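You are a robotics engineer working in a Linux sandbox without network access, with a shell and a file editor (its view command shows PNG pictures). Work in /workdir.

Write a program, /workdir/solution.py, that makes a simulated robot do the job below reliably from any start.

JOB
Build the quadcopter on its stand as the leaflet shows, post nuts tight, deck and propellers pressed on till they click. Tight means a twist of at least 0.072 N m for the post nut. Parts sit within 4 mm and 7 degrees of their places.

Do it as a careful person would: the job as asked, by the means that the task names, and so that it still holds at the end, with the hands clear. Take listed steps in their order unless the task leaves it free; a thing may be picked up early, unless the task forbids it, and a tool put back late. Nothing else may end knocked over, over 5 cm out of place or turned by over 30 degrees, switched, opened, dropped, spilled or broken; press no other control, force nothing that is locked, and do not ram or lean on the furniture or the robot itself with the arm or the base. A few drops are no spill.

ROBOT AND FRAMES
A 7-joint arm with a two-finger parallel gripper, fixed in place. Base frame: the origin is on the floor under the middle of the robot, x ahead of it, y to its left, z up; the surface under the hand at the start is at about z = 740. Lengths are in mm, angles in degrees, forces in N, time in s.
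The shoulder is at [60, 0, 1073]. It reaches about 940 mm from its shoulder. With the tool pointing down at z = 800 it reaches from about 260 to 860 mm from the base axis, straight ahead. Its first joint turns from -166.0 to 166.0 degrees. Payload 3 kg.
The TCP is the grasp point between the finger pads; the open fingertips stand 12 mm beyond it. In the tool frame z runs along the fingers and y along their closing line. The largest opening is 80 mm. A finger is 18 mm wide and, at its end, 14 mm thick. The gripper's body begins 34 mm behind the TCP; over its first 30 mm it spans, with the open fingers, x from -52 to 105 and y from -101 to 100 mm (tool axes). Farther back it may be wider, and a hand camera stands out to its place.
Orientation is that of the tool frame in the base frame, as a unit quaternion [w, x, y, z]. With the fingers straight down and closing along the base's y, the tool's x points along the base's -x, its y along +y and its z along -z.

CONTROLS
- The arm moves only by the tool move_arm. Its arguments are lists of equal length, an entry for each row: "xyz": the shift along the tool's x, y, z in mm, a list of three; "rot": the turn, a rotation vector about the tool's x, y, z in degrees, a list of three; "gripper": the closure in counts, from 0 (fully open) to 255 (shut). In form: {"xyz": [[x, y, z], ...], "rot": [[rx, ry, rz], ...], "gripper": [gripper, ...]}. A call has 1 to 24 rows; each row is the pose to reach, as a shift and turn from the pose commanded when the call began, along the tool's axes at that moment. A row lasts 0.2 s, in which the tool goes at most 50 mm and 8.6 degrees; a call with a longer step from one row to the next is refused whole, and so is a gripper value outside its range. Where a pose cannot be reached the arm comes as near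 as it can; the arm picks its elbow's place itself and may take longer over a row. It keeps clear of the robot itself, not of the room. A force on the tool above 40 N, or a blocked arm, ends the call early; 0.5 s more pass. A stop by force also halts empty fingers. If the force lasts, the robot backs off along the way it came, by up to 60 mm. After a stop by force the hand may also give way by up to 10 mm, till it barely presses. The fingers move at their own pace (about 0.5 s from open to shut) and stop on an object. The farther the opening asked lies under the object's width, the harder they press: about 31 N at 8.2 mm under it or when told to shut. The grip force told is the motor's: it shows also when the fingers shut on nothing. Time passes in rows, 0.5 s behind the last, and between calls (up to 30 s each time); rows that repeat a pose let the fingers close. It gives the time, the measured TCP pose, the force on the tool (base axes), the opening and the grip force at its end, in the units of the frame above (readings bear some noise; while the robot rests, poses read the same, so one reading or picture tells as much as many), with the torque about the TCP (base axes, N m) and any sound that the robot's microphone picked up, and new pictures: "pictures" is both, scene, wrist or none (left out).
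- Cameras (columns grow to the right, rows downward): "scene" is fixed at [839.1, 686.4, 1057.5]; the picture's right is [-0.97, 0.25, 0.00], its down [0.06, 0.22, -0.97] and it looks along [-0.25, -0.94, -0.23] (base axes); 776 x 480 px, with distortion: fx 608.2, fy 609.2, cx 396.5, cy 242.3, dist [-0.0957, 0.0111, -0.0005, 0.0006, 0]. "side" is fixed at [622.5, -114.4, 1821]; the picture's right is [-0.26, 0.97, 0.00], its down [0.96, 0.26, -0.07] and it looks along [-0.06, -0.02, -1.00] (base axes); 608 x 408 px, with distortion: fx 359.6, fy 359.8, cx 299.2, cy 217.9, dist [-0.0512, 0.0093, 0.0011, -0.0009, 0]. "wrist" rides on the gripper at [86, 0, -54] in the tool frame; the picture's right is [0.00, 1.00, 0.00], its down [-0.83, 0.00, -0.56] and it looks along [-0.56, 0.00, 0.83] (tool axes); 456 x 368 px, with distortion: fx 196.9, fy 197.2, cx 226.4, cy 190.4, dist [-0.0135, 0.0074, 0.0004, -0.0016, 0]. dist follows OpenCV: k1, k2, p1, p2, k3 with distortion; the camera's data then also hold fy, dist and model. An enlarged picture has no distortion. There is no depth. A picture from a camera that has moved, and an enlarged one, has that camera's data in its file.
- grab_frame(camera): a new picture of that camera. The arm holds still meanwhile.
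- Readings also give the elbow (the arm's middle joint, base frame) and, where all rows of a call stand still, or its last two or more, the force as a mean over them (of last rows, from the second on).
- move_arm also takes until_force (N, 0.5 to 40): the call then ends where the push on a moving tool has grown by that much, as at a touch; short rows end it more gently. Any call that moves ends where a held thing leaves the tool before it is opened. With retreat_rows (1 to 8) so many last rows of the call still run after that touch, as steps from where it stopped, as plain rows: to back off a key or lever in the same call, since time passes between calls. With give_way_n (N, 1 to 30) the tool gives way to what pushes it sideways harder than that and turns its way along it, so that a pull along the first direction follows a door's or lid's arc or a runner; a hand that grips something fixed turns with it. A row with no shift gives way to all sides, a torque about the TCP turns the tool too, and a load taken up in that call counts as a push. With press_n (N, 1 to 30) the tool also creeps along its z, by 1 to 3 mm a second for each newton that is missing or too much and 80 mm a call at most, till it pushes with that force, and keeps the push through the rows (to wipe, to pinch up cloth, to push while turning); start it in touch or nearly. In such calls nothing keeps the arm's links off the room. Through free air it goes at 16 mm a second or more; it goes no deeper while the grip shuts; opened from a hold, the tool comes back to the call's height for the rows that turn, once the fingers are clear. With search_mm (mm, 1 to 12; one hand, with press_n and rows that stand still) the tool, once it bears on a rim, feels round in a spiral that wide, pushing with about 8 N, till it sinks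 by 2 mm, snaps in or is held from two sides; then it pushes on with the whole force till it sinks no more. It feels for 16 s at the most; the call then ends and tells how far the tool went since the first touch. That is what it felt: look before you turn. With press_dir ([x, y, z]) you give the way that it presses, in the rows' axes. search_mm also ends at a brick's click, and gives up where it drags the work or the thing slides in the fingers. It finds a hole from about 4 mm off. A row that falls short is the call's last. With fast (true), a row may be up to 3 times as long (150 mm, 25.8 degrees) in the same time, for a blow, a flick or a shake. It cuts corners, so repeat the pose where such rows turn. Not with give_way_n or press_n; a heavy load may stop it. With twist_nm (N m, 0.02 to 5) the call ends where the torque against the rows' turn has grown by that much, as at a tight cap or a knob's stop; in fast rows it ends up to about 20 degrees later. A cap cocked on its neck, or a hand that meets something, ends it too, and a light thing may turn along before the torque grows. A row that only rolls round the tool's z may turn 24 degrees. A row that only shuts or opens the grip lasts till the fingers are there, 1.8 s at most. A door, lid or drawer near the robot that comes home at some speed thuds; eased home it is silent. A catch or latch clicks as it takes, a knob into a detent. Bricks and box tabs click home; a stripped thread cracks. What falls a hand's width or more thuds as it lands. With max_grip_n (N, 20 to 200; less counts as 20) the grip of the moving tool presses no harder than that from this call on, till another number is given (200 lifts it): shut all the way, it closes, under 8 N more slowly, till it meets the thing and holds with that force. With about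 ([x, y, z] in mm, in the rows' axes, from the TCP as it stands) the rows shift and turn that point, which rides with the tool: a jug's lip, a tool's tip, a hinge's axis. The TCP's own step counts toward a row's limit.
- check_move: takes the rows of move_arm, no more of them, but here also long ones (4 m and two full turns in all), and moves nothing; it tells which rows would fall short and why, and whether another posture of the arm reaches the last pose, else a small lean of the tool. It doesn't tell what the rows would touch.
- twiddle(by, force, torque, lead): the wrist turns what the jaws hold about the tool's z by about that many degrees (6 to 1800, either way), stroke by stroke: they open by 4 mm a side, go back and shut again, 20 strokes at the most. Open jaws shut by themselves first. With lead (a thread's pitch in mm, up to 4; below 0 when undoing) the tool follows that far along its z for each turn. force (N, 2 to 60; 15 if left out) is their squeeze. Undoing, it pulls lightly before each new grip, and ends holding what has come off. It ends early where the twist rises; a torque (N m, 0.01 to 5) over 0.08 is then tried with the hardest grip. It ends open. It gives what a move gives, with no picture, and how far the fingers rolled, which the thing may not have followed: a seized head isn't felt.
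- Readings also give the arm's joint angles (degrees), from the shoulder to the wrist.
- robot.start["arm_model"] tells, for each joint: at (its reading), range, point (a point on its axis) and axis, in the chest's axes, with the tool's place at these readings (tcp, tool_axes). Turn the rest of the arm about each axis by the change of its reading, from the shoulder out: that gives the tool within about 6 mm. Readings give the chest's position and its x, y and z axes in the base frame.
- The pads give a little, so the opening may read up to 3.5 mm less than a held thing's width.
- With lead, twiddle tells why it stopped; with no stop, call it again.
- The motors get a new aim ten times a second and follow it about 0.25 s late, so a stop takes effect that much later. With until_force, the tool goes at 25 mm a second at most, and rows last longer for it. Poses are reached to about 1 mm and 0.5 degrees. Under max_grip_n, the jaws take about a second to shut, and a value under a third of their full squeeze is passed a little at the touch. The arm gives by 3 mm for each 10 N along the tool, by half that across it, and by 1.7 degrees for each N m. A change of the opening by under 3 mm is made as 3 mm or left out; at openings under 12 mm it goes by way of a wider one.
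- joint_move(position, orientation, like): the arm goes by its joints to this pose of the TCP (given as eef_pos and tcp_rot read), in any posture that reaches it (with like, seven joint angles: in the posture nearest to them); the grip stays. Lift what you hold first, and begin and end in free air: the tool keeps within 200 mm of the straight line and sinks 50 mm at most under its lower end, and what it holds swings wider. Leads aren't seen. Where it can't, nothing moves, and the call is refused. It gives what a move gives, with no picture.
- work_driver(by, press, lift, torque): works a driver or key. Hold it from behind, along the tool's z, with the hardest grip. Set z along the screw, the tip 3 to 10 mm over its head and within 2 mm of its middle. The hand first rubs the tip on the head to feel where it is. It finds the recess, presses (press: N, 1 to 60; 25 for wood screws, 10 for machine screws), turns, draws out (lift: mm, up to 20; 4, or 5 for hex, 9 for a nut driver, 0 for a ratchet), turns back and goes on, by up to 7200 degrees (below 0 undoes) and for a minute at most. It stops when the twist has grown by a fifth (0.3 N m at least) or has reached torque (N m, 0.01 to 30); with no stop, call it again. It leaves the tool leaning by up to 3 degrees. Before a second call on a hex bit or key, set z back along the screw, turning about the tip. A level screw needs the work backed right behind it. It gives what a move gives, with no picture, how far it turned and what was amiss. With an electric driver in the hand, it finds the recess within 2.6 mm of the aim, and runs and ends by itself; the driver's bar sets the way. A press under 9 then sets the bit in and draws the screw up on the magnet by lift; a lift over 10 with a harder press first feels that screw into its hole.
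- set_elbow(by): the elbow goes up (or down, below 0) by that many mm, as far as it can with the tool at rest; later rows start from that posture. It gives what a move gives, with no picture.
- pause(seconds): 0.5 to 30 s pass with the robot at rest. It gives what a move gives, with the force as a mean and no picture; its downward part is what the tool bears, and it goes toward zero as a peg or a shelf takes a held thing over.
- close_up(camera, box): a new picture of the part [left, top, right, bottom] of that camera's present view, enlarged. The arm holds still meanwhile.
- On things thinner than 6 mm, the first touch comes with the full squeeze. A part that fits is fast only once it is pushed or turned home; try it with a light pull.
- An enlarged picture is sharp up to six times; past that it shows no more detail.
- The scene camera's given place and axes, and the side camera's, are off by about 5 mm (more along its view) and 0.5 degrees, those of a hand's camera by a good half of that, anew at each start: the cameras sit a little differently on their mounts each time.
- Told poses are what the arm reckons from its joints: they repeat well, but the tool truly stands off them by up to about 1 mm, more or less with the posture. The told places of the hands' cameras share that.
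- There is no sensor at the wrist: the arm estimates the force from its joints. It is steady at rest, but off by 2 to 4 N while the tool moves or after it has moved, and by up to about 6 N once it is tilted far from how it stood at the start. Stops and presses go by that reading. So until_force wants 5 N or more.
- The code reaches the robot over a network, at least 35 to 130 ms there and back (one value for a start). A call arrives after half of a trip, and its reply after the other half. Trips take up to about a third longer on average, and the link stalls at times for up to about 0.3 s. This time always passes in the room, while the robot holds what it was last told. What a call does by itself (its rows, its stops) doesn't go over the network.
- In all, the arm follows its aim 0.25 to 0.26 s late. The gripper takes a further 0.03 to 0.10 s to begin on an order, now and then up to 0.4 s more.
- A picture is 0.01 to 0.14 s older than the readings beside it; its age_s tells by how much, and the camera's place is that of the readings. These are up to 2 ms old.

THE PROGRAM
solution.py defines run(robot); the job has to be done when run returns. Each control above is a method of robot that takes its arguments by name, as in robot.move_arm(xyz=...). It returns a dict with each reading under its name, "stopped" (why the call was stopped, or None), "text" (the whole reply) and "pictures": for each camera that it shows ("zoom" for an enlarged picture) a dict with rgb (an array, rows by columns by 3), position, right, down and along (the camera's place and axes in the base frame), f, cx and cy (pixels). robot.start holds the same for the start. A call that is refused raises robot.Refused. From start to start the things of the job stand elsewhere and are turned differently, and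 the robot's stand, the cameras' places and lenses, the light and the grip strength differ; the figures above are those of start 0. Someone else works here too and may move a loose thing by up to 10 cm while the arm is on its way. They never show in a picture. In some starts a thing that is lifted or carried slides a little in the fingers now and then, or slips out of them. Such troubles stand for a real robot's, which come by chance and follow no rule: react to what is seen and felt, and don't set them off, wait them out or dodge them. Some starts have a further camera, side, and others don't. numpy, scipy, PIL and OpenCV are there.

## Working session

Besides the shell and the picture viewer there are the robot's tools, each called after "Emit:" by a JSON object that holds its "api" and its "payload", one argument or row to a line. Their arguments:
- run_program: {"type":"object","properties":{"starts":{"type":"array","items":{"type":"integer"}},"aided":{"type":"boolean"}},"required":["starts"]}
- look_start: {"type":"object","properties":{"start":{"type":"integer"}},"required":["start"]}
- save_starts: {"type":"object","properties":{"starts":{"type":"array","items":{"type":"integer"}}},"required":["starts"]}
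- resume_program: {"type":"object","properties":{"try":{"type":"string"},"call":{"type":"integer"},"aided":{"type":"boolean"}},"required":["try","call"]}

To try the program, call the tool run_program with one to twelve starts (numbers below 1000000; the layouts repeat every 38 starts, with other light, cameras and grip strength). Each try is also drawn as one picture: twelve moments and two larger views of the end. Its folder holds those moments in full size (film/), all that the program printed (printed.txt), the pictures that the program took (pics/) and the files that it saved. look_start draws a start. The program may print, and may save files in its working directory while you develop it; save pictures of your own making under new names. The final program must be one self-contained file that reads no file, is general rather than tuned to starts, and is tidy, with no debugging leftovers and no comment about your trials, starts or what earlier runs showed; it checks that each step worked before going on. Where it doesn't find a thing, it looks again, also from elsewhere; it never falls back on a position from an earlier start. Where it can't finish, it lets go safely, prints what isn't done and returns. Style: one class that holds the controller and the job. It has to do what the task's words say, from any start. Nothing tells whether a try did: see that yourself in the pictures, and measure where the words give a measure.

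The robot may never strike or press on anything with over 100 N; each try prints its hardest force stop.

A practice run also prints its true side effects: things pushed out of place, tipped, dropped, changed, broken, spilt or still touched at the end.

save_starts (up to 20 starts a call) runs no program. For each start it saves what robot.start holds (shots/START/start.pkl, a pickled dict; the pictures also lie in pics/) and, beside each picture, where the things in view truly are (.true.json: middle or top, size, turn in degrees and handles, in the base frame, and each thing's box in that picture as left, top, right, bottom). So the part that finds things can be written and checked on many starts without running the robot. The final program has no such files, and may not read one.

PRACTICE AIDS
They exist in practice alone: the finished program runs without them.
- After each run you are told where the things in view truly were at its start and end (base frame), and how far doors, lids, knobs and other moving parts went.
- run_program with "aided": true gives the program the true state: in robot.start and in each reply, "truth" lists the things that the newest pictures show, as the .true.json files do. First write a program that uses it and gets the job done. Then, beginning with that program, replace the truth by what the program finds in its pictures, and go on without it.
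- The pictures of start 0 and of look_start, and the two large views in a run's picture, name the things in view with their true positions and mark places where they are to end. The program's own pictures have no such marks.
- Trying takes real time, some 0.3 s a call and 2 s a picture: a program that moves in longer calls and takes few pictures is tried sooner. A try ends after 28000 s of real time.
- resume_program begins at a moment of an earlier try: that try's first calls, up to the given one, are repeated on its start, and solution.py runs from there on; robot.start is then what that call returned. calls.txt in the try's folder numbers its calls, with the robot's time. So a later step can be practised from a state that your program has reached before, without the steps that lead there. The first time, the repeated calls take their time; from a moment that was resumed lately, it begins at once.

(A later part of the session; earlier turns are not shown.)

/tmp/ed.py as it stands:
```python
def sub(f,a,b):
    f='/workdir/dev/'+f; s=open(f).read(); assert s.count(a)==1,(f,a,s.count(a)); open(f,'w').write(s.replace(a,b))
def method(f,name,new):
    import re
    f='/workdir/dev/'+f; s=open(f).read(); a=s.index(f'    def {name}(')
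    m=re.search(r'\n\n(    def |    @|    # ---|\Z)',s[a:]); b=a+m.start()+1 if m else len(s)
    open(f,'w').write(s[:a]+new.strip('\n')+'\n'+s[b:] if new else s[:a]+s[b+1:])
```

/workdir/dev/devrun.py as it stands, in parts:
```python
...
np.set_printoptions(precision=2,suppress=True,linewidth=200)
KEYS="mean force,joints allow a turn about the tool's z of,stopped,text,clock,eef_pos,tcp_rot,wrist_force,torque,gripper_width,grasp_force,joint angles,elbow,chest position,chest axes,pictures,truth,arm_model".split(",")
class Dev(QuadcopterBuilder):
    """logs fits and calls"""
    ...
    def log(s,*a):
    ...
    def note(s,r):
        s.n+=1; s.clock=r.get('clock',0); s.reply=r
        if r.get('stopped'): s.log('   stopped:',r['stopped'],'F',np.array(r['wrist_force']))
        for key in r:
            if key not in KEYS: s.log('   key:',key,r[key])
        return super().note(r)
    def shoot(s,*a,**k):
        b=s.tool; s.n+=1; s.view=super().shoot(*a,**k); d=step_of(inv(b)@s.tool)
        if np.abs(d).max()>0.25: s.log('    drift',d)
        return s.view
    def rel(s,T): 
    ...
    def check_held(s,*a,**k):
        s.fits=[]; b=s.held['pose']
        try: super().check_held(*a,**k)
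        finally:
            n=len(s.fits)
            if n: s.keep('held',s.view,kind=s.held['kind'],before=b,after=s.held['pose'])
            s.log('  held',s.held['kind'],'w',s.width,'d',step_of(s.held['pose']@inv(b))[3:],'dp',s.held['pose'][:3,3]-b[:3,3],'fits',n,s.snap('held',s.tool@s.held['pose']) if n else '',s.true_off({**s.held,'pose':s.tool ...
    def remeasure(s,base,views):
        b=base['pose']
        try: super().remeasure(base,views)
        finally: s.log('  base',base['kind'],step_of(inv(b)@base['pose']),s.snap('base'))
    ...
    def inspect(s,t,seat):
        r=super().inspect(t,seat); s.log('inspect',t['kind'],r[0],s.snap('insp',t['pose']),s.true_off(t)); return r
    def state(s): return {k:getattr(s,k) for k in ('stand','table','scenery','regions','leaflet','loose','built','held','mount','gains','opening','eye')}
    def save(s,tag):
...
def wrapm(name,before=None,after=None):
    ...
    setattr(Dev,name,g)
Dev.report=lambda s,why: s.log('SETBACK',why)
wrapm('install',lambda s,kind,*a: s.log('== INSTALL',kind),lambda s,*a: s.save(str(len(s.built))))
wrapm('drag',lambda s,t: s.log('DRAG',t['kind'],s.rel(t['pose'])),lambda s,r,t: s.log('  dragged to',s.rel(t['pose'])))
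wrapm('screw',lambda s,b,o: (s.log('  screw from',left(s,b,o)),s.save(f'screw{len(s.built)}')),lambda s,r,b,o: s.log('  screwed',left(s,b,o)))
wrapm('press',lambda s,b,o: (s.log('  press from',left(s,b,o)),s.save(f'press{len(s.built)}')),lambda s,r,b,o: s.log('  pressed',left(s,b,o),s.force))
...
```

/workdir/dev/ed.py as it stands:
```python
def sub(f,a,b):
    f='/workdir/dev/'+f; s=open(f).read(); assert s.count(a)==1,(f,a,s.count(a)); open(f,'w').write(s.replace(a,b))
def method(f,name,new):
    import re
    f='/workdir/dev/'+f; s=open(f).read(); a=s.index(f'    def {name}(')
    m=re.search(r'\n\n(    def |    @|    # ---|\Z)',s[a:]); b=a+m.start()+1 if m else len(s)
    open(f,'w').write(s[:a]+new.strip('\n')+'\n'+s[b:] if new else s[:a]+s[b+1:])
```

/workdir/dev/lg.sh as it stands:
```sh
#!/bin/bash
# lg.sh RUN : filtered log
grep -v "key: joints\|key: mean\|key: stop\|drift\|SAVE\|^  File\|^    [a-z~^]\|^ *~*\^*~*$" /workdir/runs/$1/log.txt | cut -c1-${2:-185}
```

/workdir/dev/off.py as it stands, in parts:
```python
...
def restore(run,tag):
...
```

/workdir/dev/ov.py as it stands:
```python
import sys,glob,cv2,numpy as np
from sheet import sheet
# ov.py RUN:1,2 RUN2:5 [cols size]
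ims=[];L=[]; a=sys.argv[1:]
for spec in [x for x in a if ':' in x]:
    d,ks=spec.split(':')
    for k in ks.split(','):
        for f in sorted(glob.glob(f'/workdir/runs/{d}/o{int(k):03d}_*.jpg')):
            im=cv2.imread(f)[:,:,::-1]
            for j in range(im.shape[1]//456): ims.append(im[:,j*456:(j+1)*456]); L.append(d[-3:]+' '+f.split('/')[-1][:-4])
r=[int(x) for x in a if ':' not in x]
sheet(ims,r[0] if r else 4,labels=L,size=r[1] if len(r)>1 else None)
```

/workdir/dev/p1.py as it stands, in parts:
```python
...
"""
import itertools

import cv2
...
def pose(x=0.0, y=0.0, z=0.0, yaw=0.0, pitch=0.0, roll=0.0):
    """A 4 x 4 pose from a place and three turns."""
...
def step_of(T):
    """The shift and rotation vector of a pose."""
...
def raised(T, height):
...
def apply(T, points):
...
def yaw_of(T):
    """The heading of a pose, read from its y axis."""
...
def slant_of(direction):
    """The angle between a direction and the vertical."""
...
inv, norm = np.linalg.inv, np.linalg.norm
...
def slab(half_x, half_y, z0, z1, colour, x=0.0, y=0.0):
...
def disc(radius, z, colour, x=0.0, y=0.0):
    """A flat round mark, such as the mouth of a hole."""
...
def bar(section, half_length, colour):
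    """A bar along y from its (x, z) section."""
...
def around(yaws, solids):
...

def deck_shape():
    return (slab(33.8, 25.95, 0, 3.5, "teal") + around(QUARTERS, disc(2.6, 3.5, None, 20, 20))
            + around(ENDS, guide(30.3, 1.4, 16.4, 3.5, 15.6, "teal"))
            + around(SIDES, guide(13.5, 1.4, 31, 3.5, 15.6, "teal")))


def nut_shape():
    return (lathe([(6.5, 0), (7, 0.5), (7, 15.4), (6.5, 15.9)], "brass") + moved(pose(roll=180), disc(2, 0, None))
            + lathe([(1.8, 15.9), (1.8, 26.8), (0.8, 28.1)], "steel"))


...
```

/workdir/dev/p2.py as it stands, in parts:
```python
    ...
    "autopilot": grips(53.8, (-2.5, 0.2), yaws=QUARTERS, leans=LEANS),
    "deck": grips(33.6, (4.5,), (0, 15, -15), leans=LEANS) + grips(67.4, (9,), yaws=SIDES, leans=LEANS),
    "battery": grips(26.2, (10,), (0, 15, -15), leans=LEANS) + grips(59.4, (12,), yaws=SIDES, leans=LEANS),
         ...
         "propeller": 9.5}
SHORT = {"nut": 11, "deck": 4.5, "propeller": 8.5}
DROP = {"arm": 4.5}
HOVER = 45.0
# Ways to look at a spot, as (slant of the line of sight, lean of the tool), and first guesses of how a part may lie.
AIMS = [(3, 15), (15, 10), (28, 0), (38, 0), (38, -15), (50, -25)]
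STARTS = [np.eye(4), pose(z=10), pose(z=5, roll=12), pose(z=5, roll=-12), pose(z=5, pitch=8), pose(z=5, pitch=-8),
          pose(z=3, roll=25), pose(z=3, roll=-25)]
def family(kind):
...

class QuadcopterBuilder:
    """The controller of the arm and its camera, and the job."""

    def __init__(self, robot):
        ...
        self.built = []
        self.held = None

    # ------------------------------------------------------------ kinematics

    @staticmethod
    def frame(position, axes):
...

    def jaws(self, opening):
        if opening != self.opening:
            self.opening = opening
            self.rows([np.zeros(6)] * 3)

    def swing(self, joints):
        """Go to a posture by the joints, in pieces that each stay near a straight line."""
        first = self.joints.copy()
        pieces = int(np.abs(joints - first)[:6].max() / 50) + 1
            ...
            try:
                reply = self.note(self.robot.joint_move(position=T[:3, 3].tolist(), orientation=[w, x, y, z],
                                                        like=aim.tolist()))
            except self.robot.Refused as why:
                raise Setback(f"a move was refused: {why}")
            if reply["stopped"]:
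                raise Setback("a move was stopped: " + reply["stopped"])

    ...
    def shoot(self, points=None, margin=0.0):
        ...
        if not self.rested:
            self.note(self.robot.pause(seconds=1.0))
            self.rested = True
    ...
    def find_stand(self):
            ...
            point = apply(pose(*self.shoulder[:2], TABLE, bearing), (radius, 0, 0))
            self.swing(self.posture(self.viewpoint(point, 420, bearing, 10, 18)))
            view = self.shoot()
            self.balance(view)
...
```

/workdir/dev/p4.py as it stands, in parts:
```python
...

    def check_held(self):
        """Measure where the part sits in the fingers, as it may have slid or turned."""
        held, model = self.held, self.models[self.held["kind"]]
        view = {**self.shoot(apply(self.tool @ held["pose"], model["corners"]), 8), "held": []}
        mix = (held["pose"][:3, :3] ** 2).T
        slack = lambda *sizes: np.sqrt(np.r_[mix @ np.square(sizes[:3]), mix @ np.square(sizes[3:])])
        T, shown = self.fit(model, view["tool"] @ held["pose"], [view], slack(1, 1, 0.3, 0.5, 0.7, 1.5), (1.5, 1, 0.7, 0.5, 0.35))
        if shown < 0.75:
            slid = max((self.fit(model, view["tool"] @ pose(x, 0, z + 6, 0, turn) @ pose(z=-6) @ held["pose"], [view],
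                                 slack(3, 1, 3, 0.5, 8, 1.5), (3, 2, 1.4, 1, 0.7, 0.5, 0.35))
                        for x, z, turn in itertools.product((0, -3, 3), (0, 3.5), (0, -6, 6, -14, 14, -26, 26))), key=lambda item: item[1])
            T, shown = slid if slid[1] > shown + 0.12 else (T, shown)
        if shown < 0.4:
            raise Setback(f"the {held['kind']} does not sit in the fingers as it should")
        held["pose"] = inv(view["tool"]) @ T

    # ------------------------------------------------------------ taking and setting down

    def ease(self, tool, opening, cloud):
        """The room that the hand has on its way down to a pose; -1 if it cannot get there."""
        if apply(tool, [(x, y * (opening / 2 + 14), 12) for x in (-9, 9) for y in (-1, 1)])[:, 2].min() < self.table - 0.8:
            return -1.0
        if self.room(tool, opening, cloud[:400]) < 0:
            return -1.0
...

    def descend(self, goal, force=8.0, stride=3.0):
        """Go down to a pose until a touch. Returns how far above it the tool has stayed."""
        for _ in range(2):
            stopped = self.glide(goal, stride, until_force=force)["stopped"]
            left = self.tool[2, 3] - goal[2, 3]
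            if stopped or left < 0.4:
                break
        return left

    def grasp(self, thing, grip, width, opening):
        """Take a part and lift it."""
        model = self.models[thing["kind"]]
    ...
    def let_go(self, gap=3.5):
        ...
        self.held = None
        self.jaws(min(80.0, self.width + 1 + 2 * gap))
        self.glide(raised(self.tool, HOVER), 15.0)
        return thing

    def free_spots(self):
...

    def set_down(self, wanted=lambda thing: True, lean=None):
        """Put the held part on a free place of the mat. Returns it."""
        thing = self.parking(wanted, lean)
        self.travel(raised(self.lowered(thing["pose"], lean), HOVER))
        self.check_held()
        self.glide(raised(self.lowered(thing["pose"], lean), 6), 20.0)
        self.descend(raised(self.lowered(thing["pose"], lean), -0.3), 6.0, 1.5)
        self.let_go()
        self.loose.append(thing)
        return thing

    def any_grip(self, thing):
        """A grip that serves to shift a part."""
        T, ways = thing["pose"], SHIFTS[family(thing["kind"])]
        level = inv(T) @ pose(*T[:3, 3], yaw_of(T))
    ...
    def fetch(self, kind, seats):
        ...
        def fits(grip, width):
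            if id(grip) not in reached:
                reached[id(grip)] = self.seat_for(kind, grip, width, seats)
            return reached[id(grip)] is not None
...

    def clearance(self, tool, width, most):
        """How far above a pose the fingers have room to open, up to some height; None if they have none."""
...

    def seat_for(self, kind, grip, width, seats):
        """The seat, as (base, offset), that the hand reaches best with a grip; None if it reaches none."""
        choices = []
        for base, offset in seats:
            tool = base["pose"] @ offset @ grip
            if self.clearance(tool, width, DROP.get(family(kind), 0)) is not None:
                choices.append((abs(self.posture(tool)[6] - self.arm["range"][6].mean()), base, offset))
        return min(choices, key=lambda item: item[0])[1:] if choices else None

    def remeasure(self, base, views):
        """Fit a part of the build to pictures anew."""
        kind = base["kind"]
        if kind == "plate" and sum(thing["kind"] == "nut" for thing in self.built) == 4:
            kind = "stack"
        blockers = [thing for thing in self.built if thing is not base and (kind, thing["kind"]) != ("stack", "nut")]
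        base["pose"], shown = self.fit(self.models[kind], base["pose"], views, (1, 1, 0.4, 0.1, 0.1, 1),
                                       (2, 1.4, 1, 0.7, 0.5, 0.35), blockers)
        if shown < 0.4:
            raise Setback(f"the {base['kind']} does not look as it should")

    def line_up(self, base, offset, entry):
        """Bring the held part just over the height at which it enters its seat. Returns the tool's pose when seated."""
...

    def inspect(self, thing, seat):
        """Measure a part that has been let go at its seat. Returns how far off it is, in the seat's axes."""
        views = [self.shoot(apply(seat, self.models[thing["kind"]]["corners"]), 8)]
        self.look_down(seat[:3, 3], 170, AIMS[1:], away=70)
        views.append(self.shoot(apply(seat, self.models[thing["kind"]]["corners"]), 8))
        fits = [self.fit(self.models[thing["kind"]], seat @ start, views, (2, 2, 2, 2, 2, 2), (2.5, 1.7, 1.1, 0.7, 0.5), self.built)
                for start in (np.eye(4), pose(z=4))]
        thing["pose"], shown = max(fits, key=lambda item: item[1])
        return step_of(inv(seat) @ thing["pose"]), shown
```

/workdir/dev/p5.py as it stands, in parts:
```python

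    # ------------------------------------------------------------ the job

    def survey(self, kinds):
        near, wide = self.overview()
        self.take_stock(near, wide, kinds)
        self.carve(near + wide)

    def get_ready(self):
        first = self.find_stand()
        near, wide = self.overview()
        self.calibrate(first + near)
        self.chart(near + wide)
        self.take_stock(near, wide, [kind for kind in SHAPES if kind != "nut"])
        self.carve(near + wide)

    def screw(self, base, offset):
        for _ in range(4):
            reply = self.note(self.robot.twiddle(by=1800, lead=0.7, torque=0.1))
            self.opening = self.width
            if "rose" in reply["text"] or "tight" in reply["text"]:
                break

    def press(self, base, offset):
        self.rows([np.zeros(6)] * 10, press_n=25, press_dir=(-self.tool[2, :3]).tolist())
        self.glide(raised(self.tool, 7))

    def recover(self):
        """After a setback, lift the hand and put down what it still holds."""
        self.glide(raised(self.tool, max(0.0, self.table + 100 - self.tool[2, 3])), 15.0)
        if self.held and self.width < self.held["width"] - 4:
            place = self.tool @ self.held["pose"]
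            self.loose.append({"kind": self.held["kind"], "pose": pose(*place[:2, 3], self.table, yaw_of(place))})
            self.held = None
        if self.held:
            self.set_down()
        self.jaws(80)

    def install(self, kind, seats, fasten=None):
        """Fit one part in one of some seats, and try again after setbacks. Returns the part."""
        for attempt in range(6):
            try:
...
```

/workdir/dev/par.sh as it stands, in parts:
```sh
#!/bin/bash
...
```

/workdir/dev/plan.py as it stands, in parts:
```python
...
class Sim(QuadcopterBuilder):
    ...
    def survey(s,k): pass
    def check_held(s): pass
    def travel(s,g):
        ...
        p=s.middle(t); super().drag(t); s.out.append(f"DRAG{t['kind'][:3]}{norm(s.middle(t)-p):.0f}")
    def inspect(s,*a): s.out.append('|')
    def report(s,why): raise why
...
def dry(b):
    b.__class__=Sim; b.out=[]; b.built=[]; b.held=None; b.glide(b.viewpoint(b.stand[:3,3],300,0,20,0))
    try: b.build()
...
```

```bash
cd /workdir; for s in 4 5 8 11; do grep -h "screw from\|inspect nut" runs/015_start$s/log.txt | sed 's/.*\] \+//;s/^/ /' >/dev/null; grep -h "screw from\|inspect nut" runs/015_start$s/log.txt | cut -c1-150 | sed 's/\[[0-9]* t[0-9]*\] *//' | paste - - | cut -c1-200; done;  dev/lg.sh 015_start5 150 | grep -B12 -m1 "screw from"; dev/py dev/ov.py 015_start5:75,76,77,78,79 3
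```

```text
screw from [ 0.66 -0.38  5.21  0.02 -0.1   0.2 ]	inspect nut [ 0.16 -0.74  1.85  0.11 -0.08  0.02] shown 0.94 o062 TRUE [0.1 1.4 0.1] tilt 0
screw from [ 0.03  0.    5.09 -0.01 -0.17 -0.32]	inspect nut [-0.87  0.48  1.53  0.2  -0.2  -0.01] shown 0.94 o079 TRUE [-0.2  1.1 -0.2] tilt 0
screw from [ 0.54 -0.78  5.59 -0.13  0.18 -0.08]	inspect nut [ 0.39 -0.19  1.42  0.12 -0.15 -0.01] shown 0.90 o096 TRUE [ 0.2  0.6 -0.3] tilt 0
screw from [ 0.24 -0.33  4.82  0.06 -0.18 -0.35]	inspect nut [-0.58  0.6   1.24 -0.03 -0.09  0.01] shown 0.92 o113 TRUE [-0.6  1.4 -0.3] tilt 0
screw from [ 1.43 -0.82  5.08  0.12 -0.04 -0.11]	inspect nut [ 1.08 -1.03  0.4  -0.04 -0.25 -0.  ] shown 0.89 o079 TRUE [ 0.7 -0.7 -1. ] tilt 0
screw from [ 1.54 -0.51  5.1  -0.02  0.09  0.21]	inspect nut [ 0.23  0.46  0.55  0.37  0.01 -0.01] shown 0.87 o096 TRUE [-0.1  0.8 -1. ] tilt 0
screw from [ 1.28 -0.44  5.32 -0.28  0.1  -0.22]	inspect nut [ 1.07 -0.66  0.38  0.13  0.39 -0.01] shown 0.86 o109 TRUE [ 0.4  0.3 -1.4] tilt 0
screw from [ 1.11 -0.03  5.69  0.08 -0.04  0.18]	inspect nut [0.8  0.4  1.36 0.13 0.11 0.03] shown 0.90 o122 TRUE [-0.1  0.5 -0.2] tilt 0
screw from [ 0.25 -0.57  4.64 -0.09 -0.22 -0.03]	inspect nut [-0.12 -0.08  1.08  0.11 -0.18  0.01] shown 0.92 o067 TRUE [-0.7  0.6 -0.8] tilt 0
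screw from [-0.43  0.03  5.27 -0.   -0.03 -0.25]	inspect nut [-1.75  0.73  1.69  0.2  -0.12  0.01] shown 0.93 o080 TRUE [-0.8 -0.2 -0.3] tilt 0
screw from [-0.05 -0.35  5.53  0.07 -0.08  0.15]	inspect nut [ 0.13 -0.06  1.56  0.03 -0.11  0.02] shown 0.91 o093 TRUE [-1.  -0.  -0.3] tilt 0
screw from [-0.13 -0.8   5.28 -0.07  0.12  0.35]	inspect nut [ 0.25  1.59  1.63 -0.13 -0.07 -0.06] shown 0.91 o107 TRUE [-1.  -0.3 -0.1] tilt 0
screw from [0.11 0.29 4.89 0.26 0.   0.24]	inspect nut [-0.36  0.25  1.14  0.12 -0.23  0.  ] shown 0.92 o072 TRUE [ 0.1  0.4 -1. ] tilt 0
screw from [ 0.08  0.41  4.95 -0.1   0.31  0.16]	inspect nut [0.32 0.71 0.56 0.2  0.17 0.04] shown 0.90 o085 TRUE [ 0.9  0.3 -1.1] tilt 0
screw from [-0.4   0.57  4.99  0.14  0.07 -0.07]	inspect nut [-0.14 -0.72  0.55 -0.21 -0.15  0.02] shown 0.86 o098 TRUE [ 0.6 -0.2 -1.2] tilt 0
screw from [-0.18  0.28  6.02 -0.01  0.09  0.32]	inspect nut [ 0.25  0.39  0.78  0.15  0.21 -0.02] shown 0.94 o111 TRUE [ 1.1  0.8 -1.2] tilt 0
[418 t479]   descend left 0.69 err [-0.68  0.41 -0.42 -0.09 -0.01  0.09] F [-0.9 -0.3 -0.4]
[420 t481] set down nut [-160.  156.    0.] yaw -55.1 tilt 0.1
[427 t489] locate nut [-161.13  159.33   -0.22] yaw 81.4 tilt 0.1 moved 3.5 fits 15 shown 0.91 o073
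[427 t489] grasp nut grip [-0.  0. 16.] yaw -0 lean 0 w 14 o 24
[436 t502]   descend left -0.89 err [-0.41 -0.26  0.89 -0.02 -0.32  0.42] F [-0.4 -1.2 -0.1]
[439 t505]   held nut w 12.9 d [ 0.   -0.01 -0.  ] dp [ 0.15 -0.09  0.03] fits 1 shown 0.93 o074 TRUE [ 0.4 -0.8 -0.4] tilt 0
[445 t514]   held nut w 12.9 d [ 0.01 -0.02 -0.  ] dp [0.02 0.01 0.02] fits 1 shown 0.89 o075 TRUE [-1.4 -0.6 -0.1] tilt 0
[446 t514]   base plate [-0.43  1.01  0.06 -0.02  0.01  0.23] shown 0.81 o076
[449 t518]   held nut w 12.9 d [ 0.   -0.02 -0.  ] dp [ 0.03 -0.    0.01] fits 1 shown 0.86 o077 TRUE [-1.7 -0.5 -0.4] tilt 0
[450 t518]   base plate [ 0.06  0.34 -0.11 -0.01  0.    0.06] shown 0.79 o078
[451 t520]    stopped: stopped in row 6: the force on the tool changed by as much as was asked; the commanded pose now lies on the row's line, as far 
[451 t520]   descend left 6.07 err [-1.44 -0.85 -6.07 -0.12 -0.04  0.11] F [-0.1 -1.9 -0.5]
[451 t520]   screw from [ 1.43 -0.82  5.08  0.12 -0.04 -0.11]
```

View /tmp/a.png

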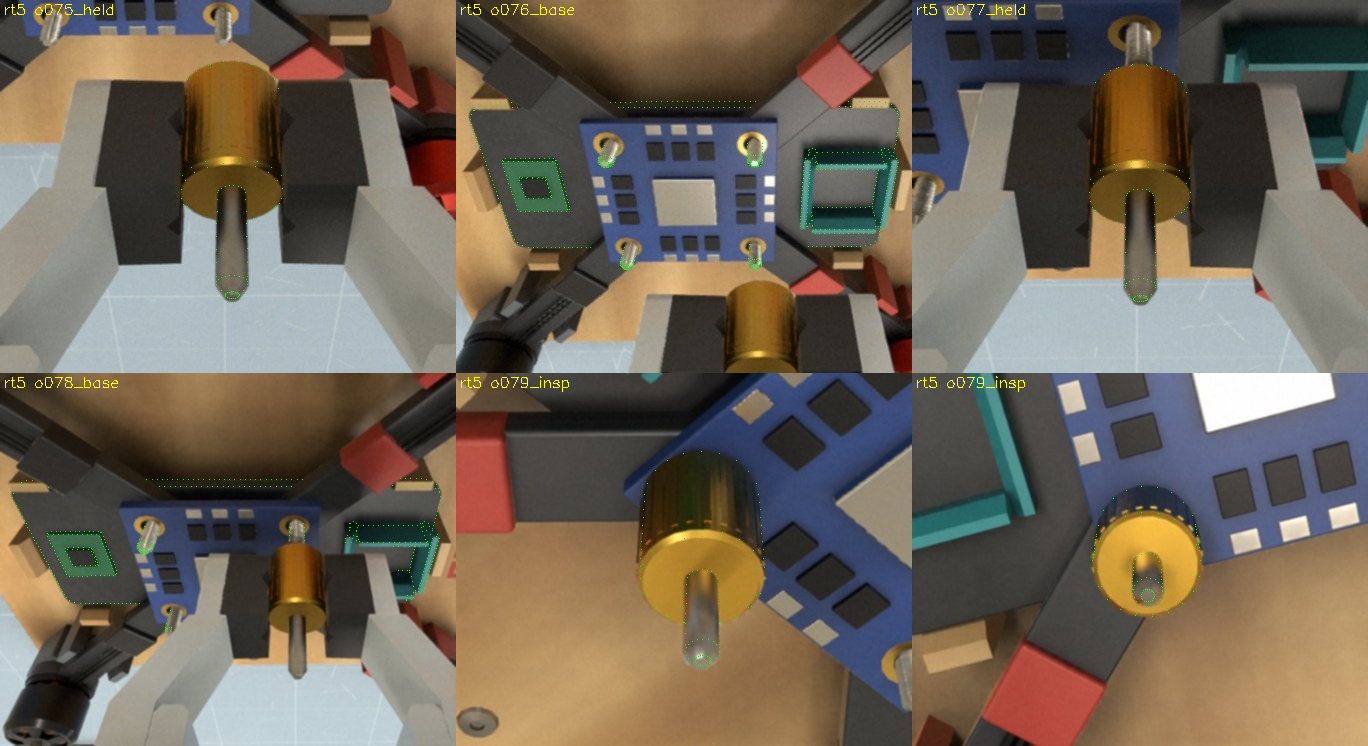

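```bash
cd /workdir; cp -r dev /workdir/dev_ctx4; cat > /tmp/e.py <<'E'
from ed import *
import re
s=open('/workdir/dev/p1.py').read()
a=s.index('def deck_shape'); b=s.index('def nut_shape')
s=s[:a]+'''def deck_shape():
    end, side = (bar([(gap, 3.5), (gap + 3.15, 3.5), (gap + 3.15, top), (gap + 1.85, top), (gap, top - 3.5)], half_length, "teal")
                 for gap, half_length, top in ((30.3, 16.9, 11.7), (13.5, 30.8, 15.9)))
    return (slab(33.8, 25.95, 0, 3.5, "teal") + around(QUARTERS, disc(2.6, 3.5, None, 20, 20))
            + around(ENDS, end) + around(SIDES, side))


'''+s[b:]
open('/workdir/dev/p1.py','w').write(s)
sub('p2.py','grips(67.4, (9,), yaws=SIDES, leans=LEANS)','grips(67.4, (2,), yaws=SIDES, leans=LEANS)')
sub('p2.py','''SHORT = {"nut": 11, "deck": 4.5, "propeller": 8.5}''','''SHORT = {"nut": 6.6, "deck": 3.2, "propeller": 6.5}''')
sub('p2.py','''HOVER = 45.0
''','''HOVER = 45.0
# The twist to which the nuts are done up (0.072 N m is tight), their thread's pitch, and the least turn that runs one down.
TWIST, PITCH, RUN_DOWN = 0.11, 0.7, 1700
''')
sub('p2.py','''        self.held = None

''','''        self.held = None
        self.clicked = False
        self.doubts = []

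''')
method('p2.py','rows','''
    def command(self, name, **arguments):
        """Give the robot an order and keep its readings. Notices a click, and a held part that gets away."""
        try:
            reply = self.note(getattr(self.robot, name)(**arguments))
        except self.robot.Refused as why:
            raise Setback(f"an order was refused: {why}")
        self.clicked |= any(sound in str(reply.get("heard")) for sound in ("click", "snap"))
        if self.held and ("left the tool" in str(reply["stopped"]) or self.width < self.held["width"] - 5):
            held, self.held = self.held, None
            place = self.tool @ held["pose"]
            self.loose.append({"kind": held["kind"], "pose": pose(*place[:2, 3], self.table, yaw_of(place))})
            self.jaws(min(80.0, held["width"] + 5))
            raise Setback(f"the {held['kind']} slipped out of the fingers")
        return reply

    def rows(self, steps, **options):
        """One call of move_arm, through shifts and turns in the tool's axes."""
        closure = int(round(np.clip(255 * (1 - self.opening / 80), 0, 255)))
        return self.command("move_arm", xyz=[[float(v) for v in step[:3]] for step in steps],
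                            rot=[[float(v) for v in step[3:]] for step in steps], gripper=[closure] * len(steps), **options)
''')
method('p2.py','jaws','''
    def jaws(self, opening):
        """Open or shut the fingers; once more if a force halts them."""
        if opening != self.opening:
            self.opening = opening
            if self.rows([np.zeros(6)] * 3)["stopped"] and opening > 0:
                self.rows([np.zeros(6)] * 3)
''')
sub('p2.py','''            try:
                reply = self.note(self.robot.joint_move(position=T[:3, 3].tolist(), orientation=[w, x, y, z],
                                                        like=aim.tolist()))
            except self.robot.Refused as why:
                raise Setback(f"a move was refused: {why}")
''','''            reply = self.command("joint_move", position=T[:3, 3].tolist(), orientation=[w, x, y, z], like=aim.tolist())
''')
sub('p2.py','self.note(self.robot.pause(seconds=1.0))','self.command("pause", seconds=1.0)')
sub('p2.py','''            self.swing(self.posture(self.viewpoint(point, 420, bearing, 10, 18)))
''','''            joints = self.posture(self.viewpoint(point, 420, bearing, 10, 18))
            if joints is None:
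                continue
            self.swing(joints)
''')
method('p4.py','check_held','''
    def check_held(self):
        """Measure where the part sits in the fingers, as it may have slid or turned. Tells whether it was found there."""
        held, model = self.held, self.models[self.held["kind"]]
        view = {**self.shoot(apply(self.tool @ held["pose"], model["corners"]), 8), "held": []}
        blockers = self.neighbours({**held, "pose": self.tool @ held["pose"]})
        mix = (held["pose"][:3, :3] ** 2).T
        slack = lambda *sizes: np.sqrt(np.r_[mix @ np.square(sizes[:3]), mix @ np.square(sizes[3:])])
        T, shown = self.fit(model, view["tool"] @ held["pose"], [view], slack(1, 1, 0.3, 0.5, 0.7, 1.5),
                            (1.5, 1, 0.7, 0.5, 0.35), blockers)
        slides = [pose(x, 0, z + 6, 0, turn) @ pose(z=-6) @ held["pose"]
                  for x, z, turn in itertools.product((0, -3, 3), (0, 3.5), (0, -6, 6, -14, 14, -26, 26))]
        twists = [pose(z=6, roll=roll) @ pose(z=-6) @ held["pose"] @ pose(yaw=yaw)
                  for roll, yaw in itertools.product((0, -3.5, 3.5), (0, -6, 6, -13, 13, -21, 21, -30, 30))]
        for enough, guesses, sizes in ((0.75, slides, (3, 1, 3, 0.5, 8, 1.5)), (0.66, twists, (2, 1, 2, 3, 4, 4))):
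            if shown < enough:
                other = max((self.fit(model, view["tool"] @ guess, [view], slack(*sizes), (3, 2, 1.4, 1, 0.7, 0.5, 0.35), blockers)
                             for guess in guesses), key=lambda item: item[1])
                T, shown = other if other[1] > shown + 0.12 else (T, shown)
        if shown > 0.45:
            held["pose"] = inv(view["tool"]) @ T
        return shown > 0.45
''')
method('p4.py','descend','''
    def descend(self, goal, force=8.0, stride=3.0):
        """Go down to a pose until a touch; one high up is tried again. Returns how far above it the tool has stayed."""
        left = np.inf
        for _ in range(4):
            stopped = self.glide(goal, stride, until_force=force)["stopped"]
            before, left = left, self.tool[2, 3] - goal[2, 3]
            if left < (1.5 if stopped else 0.4) or before - left < 0.7:
                break
        return left
''')
method('p4.py','set_down','''
    def set_down(self, wanted=lambda thing: True, lean=None):
        """Put the held part on a free place of the mat; on another one if something is in the way. Returns it."""
        for _ in range(3):
            thing = self.parking(wanted, lean)
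            self.travel(raised(self.lowered(thing["pose"], lean), HOVER))
            sure = self.check_held()
            if self.descend(raised(self.lowered(thing["pose"], lean), -0.3), 6.0, 2.0) < 4 or not sure:
                break
            self.scenery = np.vstack([self.scenery, self.cloud(thing)])
        self.let_go()
        self.loose.append(thing)
        return thing
''')
method('p4.py','clearance','''
    def clearance(self, kind, tool, width):
        """How far above a pose the fingers have room to let a part go; None if they have none."""
        cloud = self.nearby(tool[:3, 3])
        for room, height in itertools.product((1.2, 0.3), np.arange(0, DROP.get(family(kind), 0) + 0.1, 0.5)):
            if self.ease(raised(tool, height), width + 5, cloud) > room:
                return height
        return None
''')
method('p4.py','seat_for','''
    def seat_for(self, kind, grip, width, seats):
        """The seat, as (base, offset), that the hand reaches best with a grip; None if it reaches none."""
        choices = []
        for base, offset in seats:
            tool = base["pose"] @ offset @ grip
            joints = self.posture(tool)
            if joints is not None and self.clearance(kind, tool, width) is not None:
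                choices.append((abs(joints[6] - self.arm["range"][6].mean()), base, offset))
        return min(choices, key=lambda item: item[0])[1:] if choices else None
''')
method('p4.py','remeasure','''
    def remeasure(self, base, views):
        """Fit a part of the build to pictures anew. Tells whether they show it."""
        kind = base["kind"]
        if kind == "plate" and sum(thing["kind"] == "nut" for thing in self.built) == 4:
            kind = "stack"
        blockers = [thing for thing in self.built if thing is not base and (kind, thing["kind"]) != ("stack", "nut")]
        T, shown = self.fit(self.models[kind], base["pose"], views, (1, 1, 0.4, 0.1, 0.1, 1), (2, 1.4, 1, 0.7, 0.5, 0.35), blockers)
        if shown > 0.45:
            base["pose"] = T
        return shown > 0.45
''')
method('p4.py','line_up','''
    def line_up(self, base, offset):
        """Bring the held part just over the height at which it enters its seat. Returns the tool's pose when seated."""
        kind = self.held["kind"]
        entry = ENTRY[family(kind)]
        goal = lambda: base["pose"] @ offset @ inv(self.held["pose"])
        scene = np.vstack([apply(base["pose"] @ offset, self.models[kind]["corners"]), self.corners(base)])
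        # A propeller's blade hides the motor from straight above, so the first look is from beside it.
        self.travel(raised(goal(), entry + 45) @ pose(y=28 if family(kind) == "propeller" else 0))
        for look in range(4):
            sure = look > 1 or self.check_held()
            seen = self.remeasure(base, [self.shoot(scene, 4)])
            if not look and not (sure and seen):
                raise Setback(f"the {base['kind'] if sure else kind} does not look as it should")
            spin = step_of(inv(base["pose"] @ offset) @ self.tool @ self.held["pose"])
            miss = step_of(inv(self.tool) @ raised(goal(), entry + 3))
            if norm(miss[:2]) < 0.45 and abs(miss[2]) < 1.5 and norm(miss[3:]) < 0.6:
                break
            if self.clearance(kind, goal(), self.held["width"] - 2) is None or kind == "nut" and not self.runs_true():
                raise Setback(f"the {kind} has slid in the fingers")
            self.glide(raised(goal(), entry + 3), 12.0)
        return goal()

    def runs_true(self):
        """Whether the held nut sits on the axis about which the wrist turns."""
        return norm(self.held["pose"][:2, 3]) < 2.2 and slant_of(self.held["pose"][:3, 2]) < 4
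'''.replace('''            spin = step_of(inv(base["pose"] @ offset) @ self.tool @ self.held["pose"])\n''',''))
method('p4.py','insert','''
    def push(self, force, count, **options):
        """Press straight down with a force for some rows, and ease off again."""
        self.rows([np.zeros(6)] * count, press_n=force, press_dir=(-self.tool[2, :3]).tolist(), **options)
        self.glide(raised(self.tool, 0.3 * max(self.force[2] - 4, 0)))

    def insert(self, base, offset):
        """Lower the held part into its seat. If it stays on the rim, line it up again, and then feel round for the way in."""
        kind = self.held["kind"]
        for attempt in range(3):
            goal = self.line_up(base, offset)
            drop = self.clearance(kind, goal, self.held["width"])
            drop = DROP.get(family(kind), 0) if drop is None else drop
            short = goal[2, 3] + drop + SHORT.get(family(kind), 2.5)
            self.clicked = False
            self.descend(raised(goal, drop or -1.0), 7.0, 1.5)
            if attempt and self.tool[2, 3] > short and not drop:
                self.push(8, 3, search_mm=2.5)
            if self.tool[2, 3] < short or self.clicked:
                return
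            self.glide(raised(self.tool, ENTRY[family(kind)] + 10), 15.0)
        raise Setback(f"the {kind} does not go into its seat")
''')
method('p4.py','inspect','''
    def inspect(self, thing, seat):
        """Measure a part that has been let go at its seat, from two sides. Tells whether it sits there."""
        model = self.models[thing["kind"]]
        views = [self.shoot(apply(seat, model["corners"]), 8)]
        self.look_down(seat[:3, 3], 170, AIMS[1:], away=70)
        views.append(self.shoot(apply(seat, model["corners"]), 8))
        round_part = family(thing["kind"]) in ("nut", "propeller")
        starts = [np.eye(4), pose(z=4)] + [pose(yaw=yaw) for yaw in (-5, 5, -11, 11, -18, 18) if round_part]
        fits = [self.fit(model, seat @ start, views, (2, 2, 2, 2, 2, 2), (2.5, 1.7, 1.1, 0.7, 0.5), self.built) for start in starts]
        thing["pose"], shown = max(fits, key=lambda item: item[1])
        off = step_of(inv(seat) @ thing["pose"])
        return shown > 0.55 and norm(off[:2]) < 3 and abs(off[2]) < 1.9 and norm(off[3:5 if round_part else 6]) < 3.5
''')
open('/workdir/dev/p5.py','w').write('''
    # ------------------------------------------------------------ the job

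    def survey(self, kinds):
        """Look over the bench again for the loose parts of some kinds."""
        near, wide = self.overview()
        self.take_stock(near, wide, kinds)
        self.carve(near + wide)

    def get_ready(self):
        """Find the stand, calibrate the camera on it, and map the bench with its parts."""
        for _ in range(3):
            try:
                first = self.find_stand()
                near, wide = self.overview()
                self.calibrate(first + near)
                self.chart(near + wide)
                self.take_stock(near, wide, [kind for kind in SHAPES if kind != "nut"])
                return self.carve(near + wide)
            except Setback as why:
                self.report(why)
        raise Setback("the bench could not be mapped")

    def twiddle(self, by, **options):
        """Turn the nut between the fingers. Returns how far they rolled, and whether the twist asked for was reached."""
        reply = self.command("twiddle", by=by, lead=PITCH * np.sign(by), **options)
        self.opening = self.width
        return abs(reply.get("fingers rolled", 0.0)), "torque" in str(reply["stopped"])

    def tighten(self):
        """Run the held nut down its post until it is tight. One that binds on the way is taken off again."""
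        held, self.held, turned = self.held, None, 0.0
        for _ in range(5):
            rolled, tight = self.twiddle(1800, torque=TWIST)
            turned += rolled
            if tight and turned > RUN_DOWN:
                self.held = {**held, "width": 0.0}
                return
        self.twiddle(-1800)
        if self.width > held["width"] + 3:
            raise Stuck("a nut neither goes down its post nor comes off")
        self.held, self.opening = held, 0
        raise Setback("the nut did not run down its post")

    def press_home(self):
        """Press the held part on until it clicks."""
        for force, options in ((25, {}), (30, {}), (30, {"search_mm": 2})):
            if not self.clicked:
                self.push(force, 10, **options)
        if not self.clicked:
            raise Setback(f"the {self.held['kind']} does not click")

    def recover(self):
        """Lift the hand clear, put down what it still holds, and open it."""
        self.glide(raised(self.tool, max(0.0, self.table + 110 - self.tool[2, 3])), 15.0)
        if self.held:
            self.set_down()
        self.jaws(80)

    def report(self, why):
        print("Trying again:", why)

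    def install(self, kind, seats, fasten=None):
        """Fit a part of a kind in one of some seats, check it, and try again after setbacks. Returns the part."""
        for attempt in range(8):
            try:
                if attempt:
                    self.recover()
                if attempt in (3, 6):
                    self.survey(list(SHAPES))
                self.make_way({"kind": kind, "pose": seats[0][0]["pose"] @ seats[0][1]})
                base, offset = self.fetch(kind, seats)
                self.insert(base, offset)
                if fasten:
                    fasten()
                thing = self.let_go(2)
            except Setback as why:
                self.report(why)
                continue
            seated = self.inspect(thing, base["pose"] @ offset)
            if seated or fasten:
                if not seated:
                    thing["pose"] = base["pose"] @ offset
                    print(f"The {kind} is fastened, but the pictures do not confirm its place.")
                self.built.append(thing)
                return thing
            self.report(f"the {kind} does not sit right")
            self.loose.append(thing)
        raise Setback(f"the {kind} could not be fitted")

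    def build(self):
        """The leaflet's steps."""
        stand = {"kind": "stand", "pose": self.stand}
        plate = self.install("plate", [(stand, pose(z=19.3))])
        arms = {yaw: self.install(kind, [(plate, pose(yaw=yaw) @ pose(58.15, 0, 3.2))])
                for kind, yaw in (("red arm", 45), ("red arm", 315), ("black arm", 135), ("black arm", 225))}
        self.install("power board", [(plate, pose(z=7.6, yaw=yaw)) for yaw in QUARTERS])
        for post in QUARTERS:
            self.install("nut", [(plate, pose(yaw=post) @ pose(20, 20, 10.9, yaw)) for yaw in range(0, 360, 45)], self.tighten)
        self.install("camera", [(plate, pose(48, 0, 3.1))])
        self.install("autopilot", [(plate, pose(z=26.8))])
        deck = self.install("deck", [(plate, pose(z=34.7, yaw=yaw)) for yaw in ENDS], self.press_home)
        self.install("battery", [(deck, pose(z=3.8, yaw=yaw)) for yaw in ENDS])
        for corner, colour in ((45, "white"), (225, "white"), (135, "orange"), (315, "orange")):
            self.install(colour + " propeller", [(arms[corner], pose(54.9, 0, 21.8, yaw)) for yaw in ENDS], self.press_home)

    def retire(self):
        """End with empty, open fingers high over the bench."""
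        for _ in range(3):
            try:
                self.recover()
                self.glide(raised(self.tool, max(0.0, self.table + 220 - self.tool[2, 3])))
                return
            except Setback as why:
                self.report(why)
        if self.held:
            self.descend(raised(self.tool, self.table + 12 - self.tool[2, 3]))
            self.let_go()

    def work(self):
        """Do the job as far as it goes, and tell what is left."""
        try:
            self.get_ready()
            self.build()
        except (Setback, Stuck) as why:
            print("Giving up:", why)
        self.retire()
        left = {kind: COUNTS.get(kind, 1) - sum(thing["kind"] == kind for thing in self.built) for kind in SHAPES if kind != "lying nut"}
        left = [f"{count} x {kind}" for kind, count in left.items() if count]
        print("Not fitted: " + ", ".join(left) if left else "The quadcopter is built.")


def run(robot):
    QuadcopterBuilder(robot).work()
''')
sub('p2.py','''class QuadcopterBuilder:''','''class Stuck(Exception):
    """The job cannot go on."""


class QuadcopterBuilder:''')
sub('p2.py','''        self.doubts = []\n''','')
E
dev/py /tmp/e.py && dev/mk.sh && python3 -c "import sys; sys.path.insert(0,'dev'); import quad"
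```

```text
(no output)
```

```bash
cd /workdir; cat > /tmp/e.py <<'E'
from ed import *
sub('p5.py','''        self.twiddle(-1800)
        if self.width > held["width"] + 3:
            raise Stuck("a nut neither goes down its post nor comes off")
        self.held, self.opening = held, 0
        raise Setback("the nut did not run down its post")
''','''        for _ in range(3):
            self.twiddle(-1800)
            if abs(self.width - held["width"]) < 3:
                self.held, self.opening = held, 0
                raise Setback("the nut did not run down its post")
        raise Stuck("a nut neither goes down its post nor comes off")
''')
sub('p5.py','''                self.held = {**held, "width": 0.0}
                return
''','''                self.held = held
                return
''')
sub('p4.py','''        views = [self.shoot(apply(seat, model["corners"]), 8)]
        self.look_down(seat[:3, 3], 170, AIMS[1:], away=70)
        views.append(self.shoot(apply(seat, model["corners"]), 8))
''','''        views = [self.shoot(apply(seat, model["corners"]), 8)]
        with contextlib.suppress(Setback):
            self.look_down(seat[:3, 3], 170, AIMS[1:], away=70)
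            views.append(self.shoot(apply(seat, model["corners"]), 8))
''')
sub('p4.py','''        self.jaws(min(80.0, self.width + 1 + 2 * gap))
        self.glide(raised(self.tool, HOVER), 15.0)
''','''        self.jaws(min(80.0, self.width + 1 + 2 * gap))
        with contextlib.suppress(Setback):
            self.glide(raised(self.tool, HOVER), 15.0)
''')
sub('p1.py','import itertools\n','import contextlib\nimport itertools\n')
sub('p4.py','''        self.held = None
        self.jaws(min(80.0, self.width + 1 + 2 * gap))''','''        opening, self.held = min(80.0, max(self.held["width"] + 1 + 2 * gap, self.width)), None
        self.jaws(opening)''')
s=open('/workdir/dev/devrun.py').read()
s=s.replace("try: super().check_held(*a,**k)","try: return super().check_held(*a,**k)")
s=s.replace("if n: s.keep('held',s.view,kind=s.held['kind'],before=b,after=s.held['pose'])\n            s.log(","if n: s.keep('held',s.view,kind=s.held['kind'],before=b,after=s.held['pose'])\n            if s.held: s.log(")
s=s.replace("try: super().remeasure(base,views)","try: return super().remeasure(base,views)")
s=s.replace("s.log('inspect',t['kind'],r[0],","s.log('inspect',t['kind'],r,step_of(inv(seat)@t['pose']),")
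s=s.replace('arm_model".split','arm_model,stops so far,strokes".split').replace("if key not in KEYS: s.log","if key not in KEYS and not key.startswith('stopped in'): s.log")
s=s.replace("if r.get('stopped'): s.log('   stopped:',r['stopped'],'F',np.array(r['wrist_force']))","if r.get('stopped') and 'as much as was asked' not in r['stopped']: s.log('   STOP:',r['stopped'][:100],'F',np.array(r['wrist_force']),'w',r['gripper_width'],'at',s.rel(pose(*r['eef_pos'])) if s.stand is not None else '')")
s=s.replace("        if np.abs(d).max()>0.25: s.log('    drift',d)\n","")
a=s.index("wrapm('screw'")
s=s[:a]+'''def ins(s,base,off): s.seat=(base,off)
wrapm('insert',ins,lambda s,r,b,o: s.log('  inserted',left(s,b,o)))
wrapm('push',lambda s,f,c,**k: s.log('  push',f,k,'from',left(s,*s.seat)),lambda s,r,*a,**k: s.log('  pushed',left(s,*s.seat),s.force,'clicked',s.clicked))
wrapm('survey',lambda s,k: s.log('SURVEY',k),lambda s,r,k: s.log('  surveyed',len(s.loose)))
wrapm('get_ready',None,lambda s,r: (s.save('ready'),s.log(len(s.loose),'things')))
_tw=Dev.twiddle
STRIP=()
def twiddle(s,by,**k):
    r=_tw(s,by,**k); s.log('  twiddle',by,k,r,'z',round(s.tool[2,3],1),'F',s.force)
    import os
    if r[1] and int(os.getcwd().split('start')[-1]) in STRIP and sum(t['kind']=='nut' for t in s.built)==3:
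        for tq in (0.11,0.15,0.2,0.27,0.35): s.log('  STRIP',tq,_tw(s,90,torque=tq),s.reply['stopped'])
    return r
Dev.twiddle=twiddle
def whole(robot,state=None):
    b=Dev(robot)
    try: b.work()
    except Exception as e: b.log(traceback.format_exc()); print(repr(e),len(b.built))
    b.log('END',len(b.built),s_(b)); b.save('end')
def s_(b): return b.reply.get('stops so far')
'''
s=s.replace("Dev.report=lambda s,why: s.log('SETBACK',why)","Dev.report=lambda s,why: (s.log('SETBACK',why),print('setback:',str(why)[:70]),s.save(f'back{s.n}'))")
open('/workdir/dev/devrun.py','w').write(s)
s=open('/workdir/dev/plan.py').read()
s=s.replace("def check_held(s): pass","def check_held(s): return True").replace("def screw(","def tighten(").replace("def press(","def press_home(").replace("s.out.append('|')","s.out.append('|'); return True")
s=s.replace("b.out=[];","b.out=[]; b.clicked=False;")
open('/workdir/dev/plan.py','w').write(s)
E
dev/py /tmp/e.py && dev/mk.sh && dev/par.sh dev/plan.py {0..11}
```

```text
0 pla/42 v pla| lyi/30 v red/15| red| bla| bla| pow| lyi/45 v nut| lyi/45 v nut| lyi v lyi/45 v nut| lyi/15 v lyi/45 v nut| cam| aut| decn| bat| whi| whi/15| ora| ora/42 v ora| 11s
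2 pla| red/15| red| whi/15n v bla v bla| bla v bla| pow| lyi/15 v lyi/45 v nut| lyi v lyi/45 v nut| lyi/42 v lyi/45 v nut| lyi v lyi/45 v nut| cam| aut| dec| bat| ora/30 v whi/30| whi| ora| ora| 7s
4 pla v pla| red| red| bla| bla v bla| pow| lyi/45 v nut| lyi v lyi/45 v nut| lyi v lyi/45 v nut| lyi v lyi/45 v nut| cam| aut| dec| bat| whi/15| whi| ora| ora| 11s
6 pla/15 v pla| red| red| bla| bla v bla| pow| lyi/45 v nut| lyi v lyi/45 v nut| lyi v lyi/45 v nut| lyi v lyi/45 v nut| cam| aut| decn| bat| whi| DRAGwhi40 whi/27 FAIL there is no free place for the white propeller 10s
8 pla| red| red| bla| bla v bla| pow| lyi/45 v nut| lyi v lyi/45 v nut| lyi/30 v lyi/45 v nut| DRAGlyi22 lyi/30 v lyi/45 v nut| cam/15 v cam| aut| dec| bat| whi/15| whi/15| ora| ora| 10s
10 pla v pla| red| red| lyi/28n v bla| bla| pow| lyi v lyi/45 v nut| lyi v lyi/45 v nut| lyi v lyi/45 v nut| DRAGlyi22 lyi/15 v lyi/45 v nut| cam| aut| dec/42 FAIL no clear way to a pose 7s
1 pla/15 v pla| red| red/30n| bla| bla| pow| lyi/45 v nut| lyi v lyi/45 v nut| lyi/15 v lyi/45 v nut| lyi/15 v lyi/45 v nut| cam| aut| dec/2 v dec| bat/15 v bat| ora/15 v whi/15| whi/42 v whi| ora| ora| 9s
3 pla/42 v pla| red| red v red| bla v bla| bla/30 v bla| pow| lyi v lyi/45 v nut| lyi v lyi/45 v nut| lyi v lyi/45 v nut| DRAGlyi22 lyi v lyi/45 v nut| cam v cam| aut| DRAGdec22 dec| bat| ora v whi| whi| ora| ora| 17s
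5 pla| red| red v red| bla/15n| bla v bla| pow| lyi/15 v lyi/45 v nut| lyi v lyi/45 v nut| lyi/15 v lyi/45 v nut| lyi v lyi/45 v nut| cam| aut| dec/13n v dec| bat| ora/15 v whi/15| whi| ora| ora| 8s
7 pla v pla| red| red/15 v red| bla| bla/15 v bla| pow| lyi/45 v nut| lyi v lyi/45 v nut| lyi v lyi/45 v nut| DRAGlyi22 lyi v lyi/45 v nut| cam| aut| dec| bat| whi/15| whi| ora| ora/42 v ora| 10s
9 pla| red/30| red| bla| bla/15| pow| lyi/45 v nut| lyi/45 v nut| lyi v lyi/45 v nut| lyi v lyi/45 v nut| cam/15 v cam| aut| dec| bat| whi| DRAGwhi40 whi/42 v whi| ora| ora| 9s
11 pla| red| red| bla| bla v bla| pow| lyi/15 v lyi/45 v nut| lyi v lyi/45 v nut| lyi v lyi/45 v nut| DRAGlyi22 lyi/15 v lyi/45 v nut| cam| aut| dec| bat| whi/15| whi v whi| ora| ora| 7s
```

```bash
cd /workdir; cat > /tmp/t.py <<'E'
from plan import *
import traceback
b=restore('014_start10','ready')
def rt(s,goal):
    try: QuadcopterBuilder.travel(s,goal)
    except Setback:
        print(''.join(traceback.format_stack()[-4:-1])[-500:]); cloud=s.obstacles()
        print('goal',(inv(s.stand)@goal)[:3,3],'r',norm(goal[:2,3]-s.shoulder[:2]),'from',(inv(s.stand)@s.tool)[:3,3],'r',norm(s.tool[:2,3]-s.shoulder[:2]),s.joints)
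        for level in (0,110,170,250,330):
            start, end = (raised(T, max(0, s.table + level - T[2, 3])) for T in (s.tool, goal))
            first, last = s.posture(start, s.joints, 0.3), s.posture(end, None, 0.3)
            print(level,first,last)
            if last is not None:
                first=s.joints if first is None else first
                print([round(s.room(s.forward(j)[0],s.width,cloud,carried=True)) for j in np.linspace(first,last,15)])
        raise
Sim.real_travel=rt
np.set_printoptions(precision=0,suppress=True)
print(dry(b)[-40:])
E
dev/py /tmp/t.py
```

```text
  File "/workdir/dev/plan.py", line 33, in set_down
    t=super().set_down(*a,**k); s.out.append('v'); return t
  File "/workdir/dev/quad.py", line 1218, in set_down
    self.travel(raised(self.lowered(thing["pose"], lean), HOVER))
  File "/workdir/dev/plan.py", line 9, in travel
    s.real_travel(g)

goal [   0. -194.   64.] r 662.3216498141425 from [-272.  320.   62.] r 738.2394865843504 [ 47.  51.   0.  87. 118.   4.  60.]
0 [ 47.  51.   0.  87. 118.   4.  60.] [ 91.  38.   0. 109. -93.  26. -54.]
[30, -9, -11, -17, -23, -17, -9, 4, 23, 28, 7, 8, 23, 26, 30]
110 [ 47.  45.   0.  92. 106.   3.  72.] [ 91.  33.   0. 112. -87.  26. -61.]
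[30, -14, -18, -14, -9, 0, 18, 30, 30, 30, 26, 26, 30, 30, 30]
170 [48. 37.  0. 98. 88.  3. 91.] [ 91.  25.   0. 115. -78.  26. -70.]
[30, 12, 13, 17, 26, 30, 30, 30, 30, 30, 30, 30, 30, 30, 30]
250 None [ 92.  17.   0. 117. -66.  29. -84.]
[30, -9, -23, -19, -6, 10, 30, 30, 30, 30, 30, 30, 30, 30, 30]
330 None [ 93.  10.   0. 116. -54.  34. -96.]
[30, -14, -21, -14, 0, 26, 30, 30, 30, 30, 30, 30, 30, 30, 30]
 aut| dec/42 FAIL no clear way to a pose
```

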